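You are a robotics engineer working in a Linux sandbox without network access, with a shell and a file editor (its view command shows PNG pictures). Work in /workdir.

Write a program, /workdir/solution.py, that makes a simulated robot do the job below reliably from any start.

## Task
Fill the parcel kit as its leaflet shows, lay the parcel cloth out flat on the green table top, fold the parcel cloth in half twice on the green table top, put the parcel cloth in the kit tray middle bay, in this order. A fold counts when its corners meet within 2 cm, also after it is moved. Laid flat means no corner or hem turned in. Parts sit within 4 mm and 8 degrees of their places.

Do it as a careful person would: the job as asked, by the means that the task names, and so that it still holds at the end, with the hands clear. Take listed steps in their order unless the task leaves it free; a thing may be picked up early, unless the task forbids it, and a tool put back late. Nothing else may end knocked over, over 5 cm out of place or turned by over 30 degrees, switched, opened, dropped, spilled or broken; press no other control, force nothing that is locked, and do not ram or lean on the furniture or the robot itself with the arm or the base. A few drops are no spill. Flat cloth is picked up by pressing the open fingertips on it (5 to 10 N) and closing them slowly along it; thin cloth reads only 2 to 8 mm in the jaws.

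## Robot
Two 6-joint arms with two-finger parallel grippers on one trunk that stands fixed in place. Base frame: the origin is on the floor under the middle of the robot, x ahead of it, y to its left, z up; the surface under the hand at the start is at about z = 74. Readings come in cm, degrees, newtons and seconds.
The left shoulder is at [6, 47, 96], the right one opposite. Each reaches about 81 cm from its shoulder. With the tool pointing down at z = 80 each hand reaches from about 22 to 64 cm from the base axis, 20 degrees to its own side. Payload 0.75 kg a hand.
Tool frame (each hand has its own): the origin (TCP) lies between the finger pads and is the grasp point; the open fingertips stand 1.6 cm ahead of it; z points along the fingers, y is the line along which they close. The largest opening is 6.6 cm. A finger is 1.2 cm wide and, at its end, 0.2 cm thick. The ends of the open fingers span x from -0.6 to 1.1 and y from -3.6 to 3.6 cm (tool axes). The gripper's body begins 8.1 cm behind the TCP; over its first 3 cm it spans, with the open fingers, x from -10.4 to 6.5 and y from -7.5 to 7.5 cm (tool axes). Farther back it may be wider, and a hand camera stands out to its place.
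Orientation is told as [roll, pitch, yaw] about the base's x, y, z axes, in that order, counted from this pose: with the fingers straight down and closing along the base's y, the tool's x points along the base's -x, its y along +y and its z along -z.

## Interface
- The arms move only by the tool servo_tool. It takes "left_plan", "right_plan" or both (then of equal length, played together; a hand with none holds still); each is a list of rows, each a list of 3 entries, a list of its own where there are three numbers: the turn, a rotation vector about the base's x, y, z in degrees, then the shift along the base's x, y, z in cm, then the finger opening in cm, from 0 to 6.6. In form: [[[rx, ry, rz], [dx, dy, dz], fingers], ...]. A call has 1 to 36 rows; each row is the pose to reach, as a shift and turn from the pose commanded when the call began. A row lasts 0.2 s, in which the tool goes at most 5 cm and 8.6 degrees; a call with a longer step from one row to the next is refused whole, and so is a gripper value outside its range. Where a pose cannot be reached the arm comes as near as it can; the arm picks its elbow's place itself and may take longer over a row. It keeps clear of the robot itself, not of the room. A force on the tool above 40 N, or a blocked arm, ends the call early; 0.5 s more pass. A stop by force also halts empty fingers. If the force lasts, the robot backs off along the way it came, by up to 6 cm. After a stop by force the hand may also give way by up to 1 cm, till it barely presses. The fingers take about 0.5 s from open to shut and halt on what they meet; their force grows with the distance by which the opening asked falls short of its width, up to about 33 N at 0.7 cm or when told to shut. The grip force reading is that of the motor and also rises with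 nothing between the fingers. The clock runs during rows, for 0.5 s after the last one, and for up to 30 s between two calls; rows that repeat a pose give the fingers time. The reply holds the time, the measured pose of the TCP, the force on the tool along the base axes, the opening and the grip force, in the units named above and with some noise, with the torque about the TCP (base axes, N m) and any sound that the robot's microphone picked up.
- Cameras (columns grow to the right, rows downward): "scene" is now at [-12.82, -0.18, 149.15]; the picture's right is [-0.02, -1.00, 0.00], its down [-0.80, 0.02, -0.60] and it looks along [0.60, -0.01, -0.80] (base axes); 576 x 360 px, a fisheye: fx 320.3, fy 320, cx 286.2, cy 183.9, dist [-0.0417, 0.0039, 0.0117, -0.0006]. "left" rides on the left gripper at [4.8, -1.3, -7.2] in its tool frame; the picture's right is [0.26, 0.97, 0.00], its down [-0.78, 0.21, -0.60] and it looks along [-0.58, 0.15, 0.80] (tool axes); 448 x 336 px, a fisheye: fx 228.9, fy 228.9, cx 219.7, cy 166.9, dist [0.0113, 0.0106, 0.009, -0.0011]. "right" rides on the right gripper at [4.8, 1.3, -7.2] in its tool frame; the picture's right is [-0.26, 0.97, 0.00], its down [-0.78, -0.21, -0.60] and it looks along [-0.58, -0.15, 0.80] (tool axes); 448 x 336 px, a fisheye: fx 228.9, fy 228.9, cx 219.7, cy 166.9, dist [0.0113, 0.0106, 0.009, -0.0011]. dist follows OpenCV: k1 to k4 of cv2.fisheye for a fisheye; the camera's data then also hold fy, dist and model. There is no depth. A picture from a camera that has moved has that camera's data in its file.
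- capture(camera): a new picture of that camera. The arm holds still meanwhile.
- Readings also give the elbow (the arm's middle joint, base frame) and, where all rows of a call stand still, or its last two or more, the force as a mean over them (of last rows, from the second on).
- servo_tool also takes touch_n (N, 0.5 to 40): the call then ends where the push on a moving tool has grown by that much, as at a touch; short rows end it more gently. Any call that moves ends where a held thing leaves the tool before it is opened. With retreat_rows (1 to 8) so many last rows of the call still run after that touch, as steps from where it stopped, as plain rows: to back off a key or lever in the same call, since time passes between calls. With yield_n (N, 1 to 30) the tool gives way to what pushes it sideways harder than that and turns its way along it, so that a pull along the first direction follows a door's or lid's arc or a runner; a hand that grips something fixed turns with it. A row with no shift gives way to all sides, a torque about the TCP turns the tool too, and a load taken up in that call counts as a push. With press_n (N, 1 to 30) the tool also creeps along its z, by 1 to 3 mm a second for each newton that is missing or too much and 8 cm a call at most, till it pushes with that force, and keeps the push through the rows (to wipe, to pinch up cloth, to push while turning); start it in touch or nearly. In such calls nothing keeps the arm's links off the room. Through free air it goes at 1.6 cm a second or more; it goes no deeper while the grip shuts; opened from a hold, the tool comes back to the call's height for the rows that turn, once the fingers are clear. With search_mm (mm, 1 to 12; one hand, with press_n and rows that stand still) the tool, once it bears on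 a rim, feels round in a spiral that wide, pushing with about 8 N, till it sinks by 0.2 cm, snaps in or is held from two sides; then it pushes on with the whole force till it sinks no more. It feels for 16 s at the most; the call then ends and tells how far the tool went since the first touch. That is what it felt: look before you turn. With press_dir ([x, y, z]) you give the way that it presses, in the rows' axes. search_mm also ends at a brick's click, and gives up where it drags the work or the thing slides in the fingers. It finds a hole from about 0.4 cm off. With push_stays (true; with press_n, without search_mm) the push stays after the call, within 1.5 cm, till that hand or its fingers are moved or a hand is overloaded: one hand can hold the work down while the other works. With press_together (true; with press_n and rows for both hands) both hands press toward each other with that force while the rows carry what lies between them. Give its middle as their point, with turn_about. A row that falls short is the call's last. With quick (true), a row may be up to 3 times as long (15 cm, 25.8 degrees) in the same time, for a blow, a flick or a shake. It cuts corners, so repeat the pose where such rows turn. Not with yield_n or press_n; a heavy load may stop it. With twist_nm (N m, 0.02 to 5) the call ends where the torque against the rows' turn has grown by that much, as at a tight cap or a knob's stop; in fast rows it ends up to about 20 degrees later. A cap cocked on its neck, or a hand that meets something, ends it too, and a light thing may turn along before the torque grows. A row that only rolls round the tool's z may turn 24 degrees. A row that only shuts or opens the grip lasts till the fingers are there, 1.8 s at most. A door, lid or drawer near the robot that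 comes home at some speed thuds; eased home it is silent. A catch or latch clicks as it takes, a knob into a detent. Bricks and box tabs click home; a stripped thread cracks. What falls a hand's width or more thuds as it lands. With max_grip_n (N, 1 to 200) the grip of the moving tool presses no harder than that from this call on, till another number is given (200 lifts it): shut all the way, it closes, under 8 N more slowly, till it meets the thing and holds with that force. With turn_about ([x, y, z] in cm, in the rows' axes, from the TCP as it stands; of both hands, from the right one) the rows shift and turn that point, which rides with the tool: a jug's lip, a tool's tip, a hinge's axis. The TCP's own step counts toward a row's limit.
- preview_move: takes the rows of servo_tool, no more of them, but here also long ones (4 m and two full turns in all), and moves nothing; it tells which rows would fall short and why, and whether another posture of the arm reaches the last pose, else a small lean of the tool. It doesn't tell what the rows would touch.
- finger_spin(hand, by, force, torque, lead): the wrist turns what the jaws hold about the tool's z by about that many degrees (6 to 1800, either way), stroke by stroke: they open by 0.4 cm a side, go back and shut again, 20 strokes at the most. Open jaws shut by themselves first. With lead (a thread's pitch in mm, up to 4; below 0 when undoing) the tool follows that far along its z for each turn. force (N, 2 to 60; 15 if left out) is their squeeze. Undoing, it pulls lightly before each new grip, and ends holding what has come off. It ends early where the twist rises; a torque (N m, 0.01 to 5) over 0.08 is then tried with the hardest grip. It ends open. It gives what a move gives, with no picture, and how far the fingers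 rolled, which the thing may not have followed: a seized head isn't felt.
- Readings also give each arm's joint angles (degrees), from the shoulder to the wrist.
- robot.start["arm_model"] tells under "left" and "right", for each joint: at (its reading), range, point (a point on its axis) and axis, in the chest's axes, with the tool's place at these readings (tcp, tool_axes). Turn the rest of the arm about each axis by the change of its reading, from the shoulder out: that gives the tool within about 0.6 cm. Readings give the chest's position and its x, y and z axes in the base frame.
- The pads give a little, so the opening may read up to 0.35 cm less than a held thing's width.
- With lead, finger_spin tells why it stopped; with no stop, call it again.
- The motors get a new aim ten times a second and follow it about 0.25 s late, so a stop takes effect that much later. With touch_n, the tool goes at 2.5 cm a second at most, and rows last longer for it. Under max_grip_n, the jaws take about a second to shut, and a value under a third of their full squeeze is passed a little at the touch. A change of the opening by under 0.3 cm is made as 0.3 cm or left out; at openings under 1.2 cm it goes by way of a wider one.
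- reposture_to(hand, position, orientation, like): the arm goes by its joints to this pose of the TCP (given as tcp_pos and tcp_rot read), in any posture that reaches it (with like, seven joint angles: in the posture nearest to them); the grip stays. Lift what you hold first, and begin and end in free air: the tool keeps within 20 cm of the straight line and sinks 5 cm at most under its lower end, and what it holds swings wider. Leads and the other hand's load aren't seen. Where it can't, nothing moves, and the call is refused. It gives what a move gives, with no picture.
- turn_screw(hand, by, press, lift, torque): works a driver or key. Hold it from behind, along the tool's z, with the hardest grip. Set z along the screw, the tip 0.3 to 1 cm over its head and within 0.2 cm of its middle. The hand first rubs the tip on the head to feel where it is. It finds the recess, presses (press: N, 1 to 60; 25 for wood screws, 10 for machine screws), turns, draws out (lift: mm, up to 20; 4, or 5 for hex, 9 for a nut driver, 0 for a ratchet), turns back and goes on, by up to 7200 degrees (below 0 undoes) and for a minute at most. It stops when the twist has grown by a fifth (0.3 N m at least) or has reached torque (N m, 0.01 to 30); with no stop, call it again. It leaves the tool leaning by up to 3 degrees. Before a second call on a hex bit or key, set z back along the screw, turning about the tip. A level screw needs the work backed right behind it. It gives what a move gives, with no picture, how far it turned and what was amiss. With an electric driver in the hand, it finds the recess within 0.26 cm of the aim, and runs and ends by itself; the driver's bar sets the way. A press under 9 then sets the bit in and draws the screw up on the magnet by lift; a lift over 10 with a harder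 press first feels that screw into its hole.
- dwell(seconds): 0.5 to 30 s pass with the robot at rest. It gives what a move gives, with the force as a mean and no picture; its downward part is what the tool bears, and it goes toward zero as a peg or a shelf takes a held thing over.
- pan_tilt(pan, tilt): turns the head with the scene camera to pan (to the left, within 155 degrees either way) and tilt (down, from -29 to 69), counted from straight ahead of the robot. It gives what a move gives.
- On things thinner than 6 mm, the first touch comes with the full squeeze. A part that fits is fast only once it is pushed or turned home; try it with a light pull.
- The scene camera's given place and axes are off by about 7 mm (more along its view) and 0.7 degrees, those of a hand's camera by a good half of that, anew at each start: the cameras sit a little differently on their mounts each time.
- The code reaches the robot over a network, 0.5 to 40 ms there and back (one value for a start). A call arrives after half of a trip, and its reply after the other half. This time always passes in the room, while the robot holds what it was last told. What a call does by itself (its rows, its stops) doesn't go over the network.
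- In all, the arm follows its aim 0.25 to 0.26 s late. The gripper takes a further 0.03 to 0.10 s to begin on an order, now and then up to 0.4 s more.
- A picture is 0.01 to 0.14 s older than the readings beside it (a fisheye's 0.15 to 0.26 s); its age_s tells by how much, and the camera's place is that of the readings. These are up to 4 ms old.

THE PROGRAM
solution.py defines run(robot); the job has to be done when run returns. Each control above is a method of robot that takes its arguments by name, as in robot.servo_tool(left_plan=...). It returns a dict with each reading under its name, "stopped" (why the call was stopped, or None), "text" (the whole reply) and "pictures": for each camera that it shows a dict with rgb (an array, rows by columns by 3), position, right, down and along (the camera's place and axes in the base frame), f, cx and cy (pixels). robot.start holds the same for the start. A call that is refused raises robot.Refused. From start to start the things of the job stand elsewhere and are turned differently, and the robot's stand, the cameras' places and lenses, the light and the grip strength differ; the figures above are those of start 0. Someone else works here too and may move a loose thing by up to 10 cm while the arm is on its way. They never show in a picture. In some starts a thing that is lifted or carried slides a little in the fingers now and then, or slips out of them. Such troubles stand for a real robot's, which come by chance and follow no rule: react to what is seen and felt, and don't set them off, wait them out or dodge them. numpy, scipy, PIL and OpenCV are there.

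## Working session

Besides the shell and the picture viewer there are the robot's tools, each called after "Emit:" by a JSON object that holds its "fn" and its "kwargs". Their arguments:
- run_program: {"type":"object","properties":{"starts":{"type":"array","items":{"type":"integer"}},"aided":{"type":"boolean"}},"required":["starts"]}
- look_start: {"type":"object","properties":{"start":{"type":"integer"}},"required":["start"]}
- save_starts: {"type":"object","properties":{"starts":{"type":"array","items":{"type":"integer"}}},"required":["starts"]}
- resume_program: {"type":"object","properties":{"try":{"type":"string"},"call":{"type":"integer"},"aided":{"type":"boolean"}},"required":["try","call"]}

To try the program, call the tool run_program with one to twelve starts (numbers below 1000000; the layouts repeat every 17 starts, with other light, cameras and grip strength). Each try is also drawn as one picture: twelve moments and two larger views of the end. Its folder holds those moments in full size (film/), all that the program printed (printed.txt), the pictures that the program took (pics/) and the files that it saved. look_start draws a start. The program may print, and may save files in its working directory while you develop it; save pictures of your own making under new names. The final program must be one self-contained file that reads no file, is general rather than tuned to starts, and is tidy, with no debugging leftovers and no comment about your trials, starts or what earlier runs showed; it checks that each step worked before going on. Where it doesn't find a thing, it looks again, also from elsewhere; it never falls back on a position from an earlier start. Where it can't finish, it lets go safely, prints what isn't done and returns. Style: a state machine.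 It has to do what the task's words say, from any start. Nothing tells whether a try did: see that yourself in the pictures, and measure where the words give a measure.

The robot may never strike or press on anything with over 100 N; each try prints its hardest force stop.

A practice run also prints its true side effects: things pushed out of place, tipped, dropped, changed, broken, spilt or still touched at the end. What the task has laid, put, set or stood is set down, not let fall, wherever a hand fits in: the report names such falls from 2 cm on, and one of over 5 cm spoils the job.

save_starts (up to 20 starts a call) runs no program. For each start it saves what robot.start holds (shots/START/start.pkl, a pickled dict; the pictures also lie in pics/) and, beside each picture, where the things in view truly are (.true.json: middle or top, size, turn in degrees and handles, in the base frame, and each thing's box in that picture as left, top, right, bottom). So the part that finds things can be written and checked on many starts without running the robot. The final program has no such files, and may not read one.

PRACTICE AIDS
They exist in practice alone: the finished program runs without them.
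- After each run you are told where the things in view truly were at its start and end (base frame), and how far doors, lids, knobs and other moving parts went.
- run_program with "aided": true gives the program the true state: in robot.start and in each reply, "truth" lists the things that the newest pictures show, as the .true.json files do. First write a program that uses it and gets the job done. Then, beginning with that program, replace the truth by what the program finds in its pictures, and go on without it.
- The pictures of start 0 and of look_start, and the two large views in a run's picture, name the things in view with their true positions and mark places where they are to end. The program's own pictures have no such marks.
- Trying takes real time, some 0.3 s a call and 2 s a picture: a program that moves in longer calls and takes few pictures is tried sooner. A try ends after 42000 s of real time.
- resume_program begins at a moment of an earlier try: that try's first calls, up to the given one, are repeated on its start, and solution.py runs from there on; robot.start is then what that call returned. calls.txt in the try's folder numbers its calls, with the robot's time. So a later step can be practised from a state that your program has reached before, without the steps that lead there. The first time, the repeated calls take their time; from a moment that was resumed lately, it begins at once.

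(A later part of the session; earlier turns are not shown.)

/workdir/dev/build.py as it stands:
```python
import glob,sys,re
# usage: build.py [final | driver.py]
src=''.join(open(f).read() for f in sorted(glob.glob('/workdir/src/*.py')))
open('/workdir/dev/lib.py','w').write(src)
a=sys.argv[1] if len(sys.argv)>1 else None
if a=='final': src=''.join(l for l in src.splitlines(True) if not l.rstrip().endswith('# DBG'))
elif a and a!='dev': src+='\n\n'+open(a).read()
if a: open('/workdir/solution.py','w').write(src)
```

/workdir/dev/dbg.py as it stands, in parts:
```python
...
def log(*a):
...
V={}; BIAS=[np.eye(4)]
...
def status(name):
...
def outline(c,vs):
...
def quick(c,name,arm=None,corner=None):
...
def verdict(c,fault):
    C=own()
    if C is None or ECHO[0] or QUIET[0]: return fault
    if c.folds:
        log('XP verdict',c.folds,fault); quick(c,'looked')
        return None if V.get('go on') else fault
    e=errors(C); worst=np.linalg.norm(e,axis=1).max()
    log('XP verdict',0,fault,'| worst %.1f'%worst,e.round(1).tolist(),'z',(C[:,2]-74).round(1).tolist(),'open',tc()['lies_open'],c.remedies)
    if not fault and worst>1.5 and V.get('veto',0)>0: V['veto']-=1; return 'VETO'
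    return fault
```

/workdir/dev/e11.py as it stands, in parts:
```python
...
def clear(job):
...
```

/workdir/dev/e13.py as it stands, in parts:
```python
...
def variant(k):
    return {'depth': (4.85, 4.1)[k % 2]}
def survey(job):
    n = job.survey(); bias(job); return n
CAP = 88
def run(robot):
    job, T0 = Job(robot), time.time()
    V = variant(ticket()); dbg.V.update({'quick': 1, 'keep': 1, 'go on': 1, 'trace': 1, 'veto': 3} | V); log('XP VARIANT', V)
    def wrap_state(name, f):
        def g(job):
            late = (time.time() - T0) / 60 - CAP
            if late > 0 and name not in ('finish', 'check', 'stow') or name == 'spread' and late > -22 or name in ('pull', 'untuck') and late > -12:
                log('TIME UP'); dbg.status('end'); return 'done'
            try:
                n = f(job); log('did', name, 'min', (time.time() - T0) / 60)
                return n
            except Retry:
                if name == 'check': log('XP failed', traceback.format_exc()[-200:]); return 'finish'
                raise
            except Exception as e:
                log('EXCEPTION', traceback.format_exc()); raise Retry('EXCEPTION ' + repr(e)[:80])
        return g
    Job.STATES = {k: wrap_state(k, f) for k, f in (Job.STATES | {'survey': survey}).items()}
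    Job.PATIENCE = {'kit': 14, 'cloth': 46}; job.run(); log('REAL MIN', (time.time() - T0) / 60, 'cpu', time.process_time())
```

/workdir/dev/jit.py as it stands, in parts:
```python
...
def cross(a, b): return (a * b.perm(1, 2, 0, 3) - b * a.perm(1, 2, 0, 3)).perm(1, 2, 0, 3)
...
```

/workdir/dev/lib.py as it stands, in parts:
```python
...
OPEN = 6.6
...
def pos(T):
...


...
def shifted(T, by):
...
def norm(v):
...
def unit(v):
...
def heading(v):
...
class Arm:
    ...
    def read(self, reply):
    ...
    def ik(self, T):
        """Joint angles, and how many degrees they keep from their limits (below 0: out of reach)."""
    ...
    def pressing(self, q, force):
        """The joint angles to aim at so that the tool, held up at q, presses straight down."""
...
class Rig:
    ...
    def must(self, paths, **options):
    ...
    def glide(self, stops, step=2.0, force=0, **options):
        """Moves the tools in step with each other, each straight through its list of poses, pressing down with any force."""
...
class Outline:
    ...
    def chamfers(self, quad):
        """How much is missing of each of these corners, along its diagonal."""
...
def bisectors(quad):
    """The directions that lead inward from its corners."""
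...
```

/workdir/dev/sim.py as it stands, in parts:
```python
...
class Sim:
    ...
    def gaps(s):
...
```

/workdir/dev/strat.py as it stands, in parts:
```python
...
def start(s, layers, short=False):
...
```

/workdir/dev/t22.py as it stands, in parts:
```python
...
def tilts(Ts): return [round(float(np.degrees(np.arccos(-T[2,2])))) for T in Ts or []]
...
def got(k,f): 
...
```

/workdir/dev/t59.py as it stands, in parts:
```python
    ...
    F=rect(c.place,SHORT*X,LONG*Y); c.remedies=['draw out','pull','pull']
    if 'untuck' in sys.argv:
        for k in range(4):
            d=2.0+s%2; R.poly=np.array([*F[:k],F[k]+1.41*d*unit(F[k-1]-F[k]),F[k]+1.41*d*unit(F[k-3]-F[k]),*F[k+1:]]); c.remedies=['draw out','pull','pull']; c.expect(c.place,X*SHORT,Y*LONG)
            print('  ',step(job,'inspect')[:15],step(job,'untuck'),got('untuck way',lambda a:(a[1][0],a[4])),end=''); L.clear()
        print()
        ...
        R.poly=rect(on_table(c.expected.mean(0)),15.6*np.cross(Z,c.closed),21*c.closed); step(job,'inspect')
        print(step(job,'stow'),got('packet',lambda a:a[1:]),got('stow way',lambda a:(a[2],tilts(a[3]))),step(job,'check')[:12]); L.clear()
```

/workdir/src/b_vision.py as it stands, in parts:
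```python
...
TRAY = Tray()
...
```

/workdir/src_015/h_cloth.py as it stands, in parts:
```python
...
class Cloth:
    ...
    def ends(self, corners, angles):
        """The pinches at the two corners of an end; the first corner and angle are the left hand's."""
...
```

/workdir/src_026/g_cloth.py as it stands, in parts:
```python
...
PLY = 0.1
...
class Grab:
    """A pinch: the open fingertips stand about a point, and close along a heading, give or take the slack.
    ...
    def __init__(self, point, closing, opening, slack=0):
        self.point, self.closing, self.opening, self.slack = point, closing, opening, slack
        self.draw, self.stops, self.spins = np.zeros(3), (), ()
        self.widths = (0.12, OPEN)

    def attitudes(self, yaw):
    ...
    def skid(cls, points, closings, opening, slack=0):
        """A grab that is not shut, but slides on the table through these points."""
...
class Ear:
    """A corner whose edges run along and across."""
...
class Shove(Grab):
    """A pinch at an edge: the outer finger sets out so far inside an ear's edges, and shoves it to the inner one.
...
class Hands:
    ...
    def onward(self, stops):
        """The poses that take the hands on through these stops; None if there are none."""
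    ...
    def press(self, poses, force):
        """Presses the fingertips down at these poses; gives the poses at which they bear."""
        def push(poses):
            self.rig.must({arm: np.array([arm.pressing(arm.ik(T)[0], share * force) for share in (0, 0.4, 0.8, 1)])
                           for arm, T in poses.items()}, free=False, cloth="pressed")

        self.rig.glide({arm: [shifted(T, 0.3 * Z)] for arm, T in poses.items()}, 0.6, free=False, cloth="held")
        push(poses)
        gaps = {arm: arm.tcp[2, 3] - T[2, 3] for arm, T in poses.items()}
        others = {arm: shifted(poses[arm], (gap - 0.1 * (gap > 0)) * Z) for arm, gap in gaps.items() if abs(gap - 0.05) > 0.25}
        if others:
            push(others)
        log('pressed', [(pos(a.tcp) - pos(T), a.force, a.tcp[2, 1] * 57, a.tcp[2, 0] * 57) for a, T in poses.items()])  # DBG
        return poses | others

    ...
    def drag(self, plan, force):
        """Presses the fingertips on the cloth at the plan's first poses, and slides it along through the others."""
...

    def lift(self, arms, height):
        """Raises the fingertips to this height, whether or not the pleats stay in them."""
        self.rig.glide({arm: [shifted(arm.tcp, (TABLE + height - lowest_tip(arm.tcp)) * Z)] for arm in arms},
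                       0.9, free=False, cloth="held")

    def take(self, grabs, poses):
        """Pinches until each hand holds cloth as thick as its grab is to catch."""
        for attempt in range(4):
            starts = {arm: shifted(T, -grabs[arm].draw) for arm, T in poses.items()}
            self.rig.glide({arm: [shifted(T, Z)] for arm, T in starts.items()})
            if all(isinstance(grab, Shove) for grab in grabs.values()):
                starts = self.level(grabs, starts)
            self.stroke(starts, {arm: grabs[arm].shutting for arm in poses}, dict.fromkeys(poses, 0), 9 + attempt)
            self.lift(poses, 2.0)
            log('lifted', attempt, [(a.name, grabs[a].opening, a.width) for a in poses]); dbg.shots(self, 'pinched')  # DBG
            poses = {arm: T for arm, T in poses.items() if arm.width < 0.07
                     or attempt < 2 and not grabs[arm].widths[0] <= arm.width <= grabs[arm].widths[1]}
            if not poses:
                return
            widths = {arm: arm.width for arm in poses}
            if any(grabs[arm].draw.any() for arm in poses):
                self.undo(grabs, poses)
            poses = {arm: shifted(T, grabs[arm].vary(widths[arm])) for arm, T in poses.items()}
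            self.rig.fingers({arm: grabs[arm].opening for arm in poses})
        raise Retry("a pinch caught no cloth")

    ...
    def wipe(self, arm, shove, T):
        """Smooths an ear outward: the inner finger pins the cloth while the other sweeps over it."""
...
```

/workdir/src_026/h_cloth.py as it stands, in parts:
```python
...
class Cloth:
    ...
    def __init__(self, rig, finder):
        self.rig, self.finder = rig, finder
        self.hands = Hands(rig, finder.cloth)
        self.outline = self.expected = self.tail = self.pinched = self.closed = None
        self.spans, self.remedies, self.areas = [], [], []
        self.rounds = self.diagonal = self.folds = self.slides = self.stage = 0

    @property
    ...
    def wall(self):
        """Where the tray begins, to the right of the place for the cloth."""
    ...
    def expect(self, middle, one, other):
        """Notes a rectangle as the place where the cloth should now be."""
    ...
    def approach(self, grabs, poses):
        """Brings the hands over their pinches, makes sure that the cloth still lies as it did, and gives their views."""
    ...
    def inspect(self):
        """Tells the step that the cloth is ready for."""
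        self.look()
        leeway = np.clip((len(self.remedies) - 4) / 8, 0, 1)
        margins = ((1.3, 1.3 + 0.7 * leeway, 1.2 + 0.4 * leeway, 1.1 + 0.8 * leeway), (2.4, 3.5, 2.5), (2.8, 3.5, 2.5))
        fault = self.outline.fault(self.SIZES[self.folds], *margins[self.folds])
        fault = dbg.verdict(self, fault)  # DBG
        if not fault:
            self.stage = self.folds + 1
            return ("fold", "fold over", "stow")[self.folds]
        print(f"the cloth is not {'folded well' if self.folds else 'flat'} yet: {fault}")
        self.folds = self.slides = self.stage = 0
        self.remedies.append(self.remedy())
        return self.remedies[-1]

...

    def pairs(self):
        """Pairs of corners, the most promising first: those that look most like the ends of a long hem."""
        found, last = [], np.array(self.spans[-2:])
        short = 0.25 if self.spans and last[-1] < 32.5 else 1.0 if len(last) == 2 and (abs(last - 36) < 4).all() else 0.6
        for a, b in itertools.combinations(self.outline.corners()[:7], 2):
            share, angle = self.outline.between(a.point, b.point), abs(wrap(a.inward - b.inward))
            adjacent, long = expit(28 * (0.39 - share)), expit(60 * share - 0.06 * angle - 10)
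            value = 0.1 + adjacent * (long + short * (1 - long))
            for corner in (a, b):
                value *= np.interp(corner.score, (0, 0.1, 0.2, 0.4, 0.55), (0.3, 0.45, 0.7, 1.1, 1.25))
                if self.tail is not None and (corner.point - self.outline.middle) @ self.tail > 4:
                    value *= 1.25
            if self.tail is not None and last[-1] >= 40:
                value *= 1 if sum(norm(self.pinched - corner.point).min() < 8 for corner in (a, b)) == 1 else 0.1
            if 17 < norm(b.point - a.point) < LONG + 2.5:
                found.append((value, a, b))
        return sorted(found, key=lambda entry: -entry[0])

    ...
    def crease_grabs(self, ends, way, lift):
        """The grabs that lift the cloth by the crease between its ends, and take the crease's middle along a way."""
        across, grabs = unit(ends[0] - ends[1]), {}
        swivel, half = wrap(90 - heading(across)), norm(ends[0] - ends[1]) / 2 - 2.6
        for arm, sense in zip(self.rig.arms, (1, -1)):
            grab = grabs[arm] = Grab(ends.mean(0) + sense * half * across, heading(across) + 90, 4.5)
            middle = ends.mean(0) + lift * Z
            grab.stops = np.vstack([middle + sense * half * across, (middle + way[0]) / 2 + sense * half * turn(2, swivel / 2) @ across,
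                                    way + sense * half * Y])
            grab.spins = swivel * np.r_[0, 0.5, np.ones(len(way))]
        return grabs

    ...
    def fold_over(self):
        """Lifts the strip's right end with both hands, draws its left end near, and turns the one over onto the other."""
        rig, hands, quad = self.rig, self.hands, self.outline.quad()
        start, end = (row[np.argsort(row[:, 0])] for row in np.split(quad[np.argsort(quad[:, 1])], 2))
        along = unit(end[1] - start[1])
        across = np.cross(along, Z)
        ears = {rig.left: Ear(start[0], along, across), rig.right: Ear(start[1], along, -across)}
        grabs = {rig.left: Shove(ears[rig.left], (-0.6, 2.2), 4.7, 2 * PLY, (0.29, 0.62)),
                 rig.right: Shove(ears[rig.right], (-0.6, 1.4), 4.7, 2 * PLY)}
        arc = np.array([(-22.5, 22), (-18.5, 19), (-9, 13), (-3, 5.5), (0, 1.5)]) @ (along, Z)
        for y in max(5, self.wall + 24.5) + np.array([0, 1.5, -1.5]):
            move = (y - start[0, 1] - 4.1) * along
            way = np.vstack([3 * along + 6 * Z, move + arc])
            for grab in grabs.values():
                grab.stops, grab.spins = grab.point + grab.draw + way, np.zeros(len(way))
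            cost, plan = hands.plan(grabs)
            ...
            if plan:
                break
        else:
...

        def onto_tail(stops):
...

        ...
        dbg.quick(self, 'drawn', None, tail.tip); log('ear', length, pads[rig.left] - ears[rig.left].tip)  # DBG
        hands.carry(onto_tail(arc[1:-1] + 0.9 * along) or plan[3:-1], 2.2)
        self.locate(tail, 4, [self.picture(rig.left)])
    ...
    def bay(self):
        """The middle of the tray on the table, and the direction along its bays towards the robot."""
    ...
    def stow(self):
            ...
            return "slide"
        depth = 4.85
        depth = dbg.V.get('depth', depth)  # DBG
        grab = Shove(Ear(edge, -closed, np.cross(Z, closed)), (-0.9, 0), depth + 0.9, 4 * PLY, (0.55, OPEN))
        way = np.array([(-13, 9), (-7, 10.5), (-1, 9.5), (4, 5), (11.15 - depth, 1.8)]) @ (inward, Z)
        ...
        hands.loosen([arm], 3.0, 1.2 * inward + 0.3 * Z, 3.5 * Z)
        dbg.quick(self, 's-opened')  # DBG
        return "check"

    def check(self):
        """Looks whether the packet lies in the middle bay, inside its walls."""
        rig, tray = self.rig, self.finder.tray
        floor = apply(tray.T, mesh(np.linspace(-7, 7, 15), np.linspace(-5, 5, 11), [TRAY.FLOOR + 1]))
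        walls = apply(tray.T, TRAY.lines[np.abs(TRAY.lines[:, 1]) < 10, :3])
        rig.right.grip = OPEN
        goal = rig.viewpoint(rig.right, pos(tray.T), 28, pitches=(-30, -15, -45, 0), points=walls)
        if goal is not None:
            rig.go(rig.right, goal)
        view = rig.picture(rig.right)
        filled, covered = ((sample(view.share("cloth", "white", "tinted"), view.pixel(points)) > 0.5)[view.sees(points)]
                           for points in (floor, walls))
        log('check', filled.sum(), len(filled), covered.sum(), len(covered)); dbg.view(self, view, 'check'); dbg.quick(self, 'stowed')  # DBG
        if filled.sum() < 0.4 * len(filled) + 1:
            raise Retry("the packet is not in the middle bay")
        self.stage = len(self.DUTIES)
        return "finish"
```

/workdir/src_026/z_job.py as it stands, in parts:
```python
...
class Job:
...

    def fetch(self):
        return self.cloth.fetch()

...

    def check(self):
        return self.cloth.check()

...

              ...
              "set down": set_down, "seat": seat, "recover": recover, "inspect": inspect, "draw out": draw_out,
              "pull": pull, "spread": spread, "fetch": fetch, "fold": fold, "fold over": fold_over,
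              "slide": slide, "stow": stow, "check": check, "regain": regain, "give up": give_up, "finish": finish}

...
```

```bash
cd /workdir; python3 - <<'E'
import re
def sub(path, *pairs):
    s=open(path).read()
    for a,b in pairs:
        assert s.count(a)==1,(path,a,s.count(a))
        s=s.replace(a,b)
    open(path,'w').write(s)
sub('src/g_cloth.py',
("        self.widths = (0.12, OPEN)\n","        self.widths, self.force = (0.12, OPEN), 9\n"),
("shifted(poses[arm], (gap - 0.1 * (gap > 0)) * Z) for arm, gap in gaps.items() if abs(gap - 0.05) > 0.25}",
 "shifted(poses[arm], (gap - 0.07 * (gap > 0)) * Z) for arm, gap in gaps.items() if not -0.2 < gap < 0.16}"),
("dict.fromkeys(poses, 0), 9 + attempt)","dict.fromkeys(poses, 0),\n                        attempt + max(grabs[arm].force for arm in poses))"),
("    def lift(self, arms, height):",
'''    def pat(self, arm, first, last, force):
        """Pats the cloth down with the shut fingertips, in small steps from the first pose to the place of the last."""
        T, path = self.press({arm: first}, force)[arm], []
        steps = np.linspace(0, 1, 9)[:, None] * (pos(last) - pos(first))
        for before, step in zip(steps, steps[1:]):
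            *air, down = arm.ik(shifted(T, np.array([before + 1.3 * Z, step + 1.6 * Z, step + 0.5 * Z, step])))[0]
            path += air + [arm.pressing(down, force)] * 2
        self.rig.must({arm: np.array(path)}, free=False, cloth="pressed")
        self.lift([arm], 7)

    def lift(self, arms, height):'''))
sub('src/h_cloth.py',
("self.rounds = self.diagonal = self.folds = self.slides = self.stage = 0","self.rounds = self.diagonal = self.pats = self.folds = self.slides = self.stage = 0"),
("1.1 + 0.8 * leeway), (2.4","0.9 + leeway), (2.4"),
("""        fault = self.outline.fault(self.SIZES[self.folds], *margins[self.folds])
""","""        if not (self.folds or self.pats > 1 or self.outline.fault(self.SIZES[0], *margins[0][:3], 2.4)) and self.curls():
            dbg.verdict(self, 'PAT')  # DBG
            return "pat"
        fault = self.outline.fault(self.SIZES[self.folds], *margins[self.folds])
"""),
("        self.folds = self.slides = self.stage = 0\n","        self.pats = self.folds = self.slides = self.stage = 0\n"),
("    def pairs(self):",
'''    def curls(self):
        """The blunt corners of the nearly flat cloth: where each ends, and the direction that leads inward from it."""
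        quad = self.outline.quad()
        return [(corner + chamfer * inward, inward) for corner, chamfer, inward
                in zip(quad, self.outline.chamfers(quad), bisectors(quad)) if chamfer > 0.6 + 0.2 * self.pats]

    def pat(self):
        """Pats each blunt corner down from the inside outward, which uncurls its tip."""
        hands, quad = self.hands, self.outline.quad()
        for end, inward in self.curls():
            for kind, arm in itertools.product((Grab, Touch), sorted(self.rig.arms, key=lambda arm: norm(arm.shoulder - end))):
                grab = kind.skid(end + np.outer((3.2, -0.3), inward), np.full(2, heading(inward)), 0, 30)
                cost, plan = hands.plan({arm: grab})
                log('pat way', arm.name, kind.__name__, end[:2], cost, plan and [p[arm] for p in plan])  # DBG
                if plan:
                    self.approach({arm: grab}, plan[0])
                    dbg.status('before pat')  # DBG
                    hands.pat(arm, plan[0][arm], shifted(plan[0][arm], -3.5 * inward), 5)
                    dbg.status('patted')  # DBG
                    break
        self.pats += 1
        self.expect(quad.mean(0), quad[1] - quad[0], quad[3] - quad[0])
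        return "inspect"

    def pairs(self):'''),
("""        across, grabs = unit(ends[0] - ends[1]), {}
""","""        ends = ends + np.outer((0.3, -0.35), np.cross(unit(ends[0] - ends[1]), Z))
        across, grabs = unit(ends[0] - ends[1]), {}
"""),
("            grab.spins = swivel * np.r_[0, 0.5, np.ones(len(way))]\n","            grab.spins, grab.force = swivel * np.r_[0, 0.5, np.ones(len(way))], 6.5\n"),
("(-0.6, 2.2), 4.7, 2 * PLY, (0.29, 0.62))","(-0.6, 2.2), 4.4, 2 * PLY, (0.29, OPEN))"),
("(-0.6, 1.4), 4.7, 2 * PLY)","(-0.6, 1.4), 4.4, 2 * PLY)"),
("(y - start[0, 1] - 4.1) * along","(y - start[0, 1] - 3.8) * along"),
("onto_tail(arc[1:-1] + 0.9 * along)","onto_tail(arc[1:-1] + 0.5 * along)"),
("""        depth = 4.85
        depth = dbg.V.get('depth', depth)  # DBG
""","""        depth = 4.1
"""),
("4 * PLY, (0.55, OPEN))","4 * PLY)"),
("""        dbg.quick(self, 's-opened')  # DBG
        return "check"
""","""        dbg.quick(self, 's-opened')  # DBG
        return "square"

    def square(self):
        \"\"\"Smooths the packet towards its hems, and nudges them against the bay's far wall.\"\"\"
        hands, arm, (centre, inward) = self.hands, self.rig.right, self.bay()
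        top, side = centre + (3 + TRAY.FLOOR + 4 * PLY) * Z, np.cross(inward, Z)
        for place in np.array([(3, 1.5), (-2, 3.5), (-7, 5.2)]) @ (inward, side):
            if not dbg.V.get('wipes'): break  # DBG
            shove = Shove(Ear(top + place, inward, side), (0, 0), OPEN, -0.23)
            plan = hands.onward({arm: [shove]})
            log('bay wipe', plan and list(plan[0].values()))  # DBG
            if plan:
                hands.wipe(arm, shove, plan[0][arm])
                dbg.quick(self, 'b-wiped')  # DBG
        for way in ([(-4.6, 3), (-8.2, 3)], [(-8.2, 2.5), (-8.2, 5.1)]):
            grab = Grab.skid(top + np.array(way) @ (inward, side), np.full(2, heading(inward)), 1.5, 15)
            plan = hands.onward({arm: [grab, *grab.stops]})
            log('jog', plan and [p[arm] for p in plan])  # DBG
            if plan:
                self.rig.glide({arm: [shifted(plan[0][arm], 3.5 * Z)]}, 1.5, openings={arm: grab.opening})
                hands.drag(plan, 6)
                dbg.quick(self, 'b-jogged', arm)  # DBG
        return "check"
"""))
sub('src/z_job.py',
("    def fetch(self):\n","    def pat(self):\n        return self.cloth.pat()\n\n    def fetch(self):\n"),
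("    def check(self):\n","    def square(self):\n        return self.cloth.square()\n\n    def check(self):\n"),
('''"pull": pull, "spread": spread, "fetch": fetch, "fold": fold, "fold over": fold_over,
              "slide": slide, "stow": stow, "check": check,''','''"pull": pull, "pat": pat, "spread": spread, "fetch": fetch, "fold": fold, "fold over": fold_over,
              "slide": slide, "stow": stow, "square": square, "check": check,'''))
sub('dev/dbg.py',("    if not fault and worst>1.5 and V.get('veto',0)>0","    if not fault and worst>V.get('worst',1.5) and V.get('veto',0)>0"))
s=open('dev/e13.py').read()
s=s.replace("return {'depth': (4.85, 4.1)[k % 2]}","return {'wipes': k % 2}").replace("'veto': 3","'veto': 0").replace("('finish', 'check', 'stow')","('finish', 'check', 'stow', 'square')").replace("CAP = 88","CAP = 90")
open('dev/e14.py','w').write(s)
s=open('dev/t59.py').read()
s=s.replace("step(job,'check')[:12]); L.clear()","step(job,'square'),got('bay wipe',lambda a:a[1] and tilts(a[1])),got('jog',lambda a:a[1] and tilts(a[1])),step(job,'check')[:12]); L.clear()")
s=s.replace("if 'untuck' in sys.argv:","G['dbg'].V['wipes']=1\n    if 'untuck' in sys.argv:").replace("d=2.0+s%2;","d=1.1; c.pats=0;").replace("step(job,'untuck'),got('untuck way',lambda a:(a[1][0],a[4]))","step(job,'pat'),got('pat way',lambda a:(a[1],a[2],a[4]))")
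open('dev/t59.py','w').write(s)
E
python3 dev/build.py dev; cd dev; time python3 t59.py "[0,3]" untuck fold 2>&1 | cut -c1-900
```

```text
== 0 front 17.9 board 52.2 wall -17.4 leaflet end [52.37 13.9 ] place [34.79  9.3 ]
   inspect>pat 2cp pat>inspect 1cpu 22s ((left Grab 0.59))   inspect>pat 2cp pat>inspect 1cpu 22s ((right Grab 0.44))   inspect>pat 2cp pat>inspect 1cpu 22s ((right Grab 1.59))   inspect>pat 2cp pat>inspect 1cpu 22s ((left Grab 1.44))
  inspect>fold 2cpu 9s fold>inspect 1cpu 28s (([29.5 13.5] 1.46)) fold over>inspect 3cpu 67s ((7.10 3.97 (28 3))) ((13.23 (8)) (1.90 (4)))
    stow>slide 0 slide>inspect 1cpu 26s (([36.05 -1.05] 3.31 1.54)) (12 20 24 24 20 12 8) stow>square 1cpu 36s ((16.39 -0.05 -0.04)) ((1.24 (5 0))) square>check 0cpu 44s (None (2) (2)) ((0 0) (0 0)) check>RETRY 
== 3 front 17.9 board 52.9 wall -32.4 leaflet end [52.86  0.1 ] place [35.09  9.3 ]
   inspect>pat 1cp pat>inspect 1cpu 22s ((left Grab 0.58))   inspect>pat 1cp pat>inspect 1cpu 22s ((right Grab 0.57))   inspect>pat 1cp pat>inspect 1cpu 22s ((right Grab 1.34))   inspect>pat 2cp pat>inspect 1cpu 22s ((left Grab 1.60))
  inspect>fold 1cpu 6s fold>inspect 1cpu 28s (([29.5 13.5] 1.76)) fold over>inspect 3cpu 67s ((5.00 3.98 (28 3))) ((13.20 (16)) (1.90 (4)))
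    stow>slide 0 slide>inspect 1cpu 27s (([36.05 -3.15] 3.15 0.42)) (0 0 0 8 8 4 4) stow>square 1cpu 30s ((16.39 -0.04 -0.04)) ((1.44 (6 0))) square>check 0cpu 44s (None (2) (2)) ((0 0) (0 0)) check>RETRY 
real	0m32.660s
user	0m40.722s
sys	0m0.804s
```

```bash
cd /workdir; sed -i 's/\[(3, 1.5), (-2, 3.5), (-7, 5.2)\]/[(1.8, 1.5), (-2.6, 3.5), (-7, 5.2)]/' src/h_cloth.py; python3 dev/build.py dev; cd dev; (python3 t59.py "[5]" fold 2>&1 | cut -c1-900 | tail -1) & (head -12 t23.py | cut -c1-200; timeout 500 python3 t23.py "[1]" 2>&1 | tail -5 | cut -c1-600); wait
```

```text
# the kit states on the kinematic stand-in (perception stubbed)
import sys,time; sys.path.insert(0,'/workdir/dev')
import fake,dbg,lib; from lib import *
G=vars(lib); dbg.ECHO[0]=False; dbg.QUIET[0]=True; L=[]
lib.log=lambda *a: L.append(a)
for s in eval(sys.argv[1]):
    job=fake.make(G,s,False); kit=job.kit; lib.holds=lambda a,sh: True
    real_sight,real_shows,real_spot=kit.sight_host,kit.shows,kit.spot
    def guard(f,keep):
        def g(*a):
            saved=[(t,None if t.T is None else t.T.copy()) for t in job.rig.things]
            try: f(*a)
                   ~~~~~~~~~~~^^^^^^^^^^^^^^^^^^^^^^^^^^^^^^^^
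  File "/workdir/dev/lib.py", line 2207, in tip_in
    self.inspect(arm, jolted=not down)
    ~~~~~~~~~~~~^^^^^^^^^^^^^^^^^^^^^^
TypeError: insp() got an unexpected keyword argument 'jolted'
    stow>slide 0 slide>inspect 1cpu 26s (([36.05 -3.15] 2.19 1.05)) (0 0 0 8 8 4 4) stow>square 1cpu 31s ((16.39 -0.04 -0.00)) ((1.45 (5 0))) square>check 0cpu 56s ((2) (2) (2)) ((0 0) (0 0)) check>RETRY 
```

```bash
cd /workdir/dev; grep -n "def insp" t23.py | cut -c1-160; sed -i 's/def insp(\([^)]*\)):/def insp(\1,**kw):/' t23.py; timeout 550 python3 t23.py "[1]" 2>&1 | tail -4 | cut -c1-700
```

```text
18:    def insp(arm):
1 ['take 2', 'pass on 1', 'seat 1', 'take 1', 'pass on 1', 'seat 1', 'take 0', 'seat 0', 'take 0', 'seat 0', 'take 1', 'seat 0'] ['([0 7 6] 0.97 15.43)', '([-4  4  0] 1.13 23.31)'] t 191.4000000000001
```

```bash
cd /workdir; cp -r src src_027; python3 dev/build.py dev/e14.py; python3 -c "import ast;ast.parse(open('solution.py').read())"
```

```text
(no output)
```

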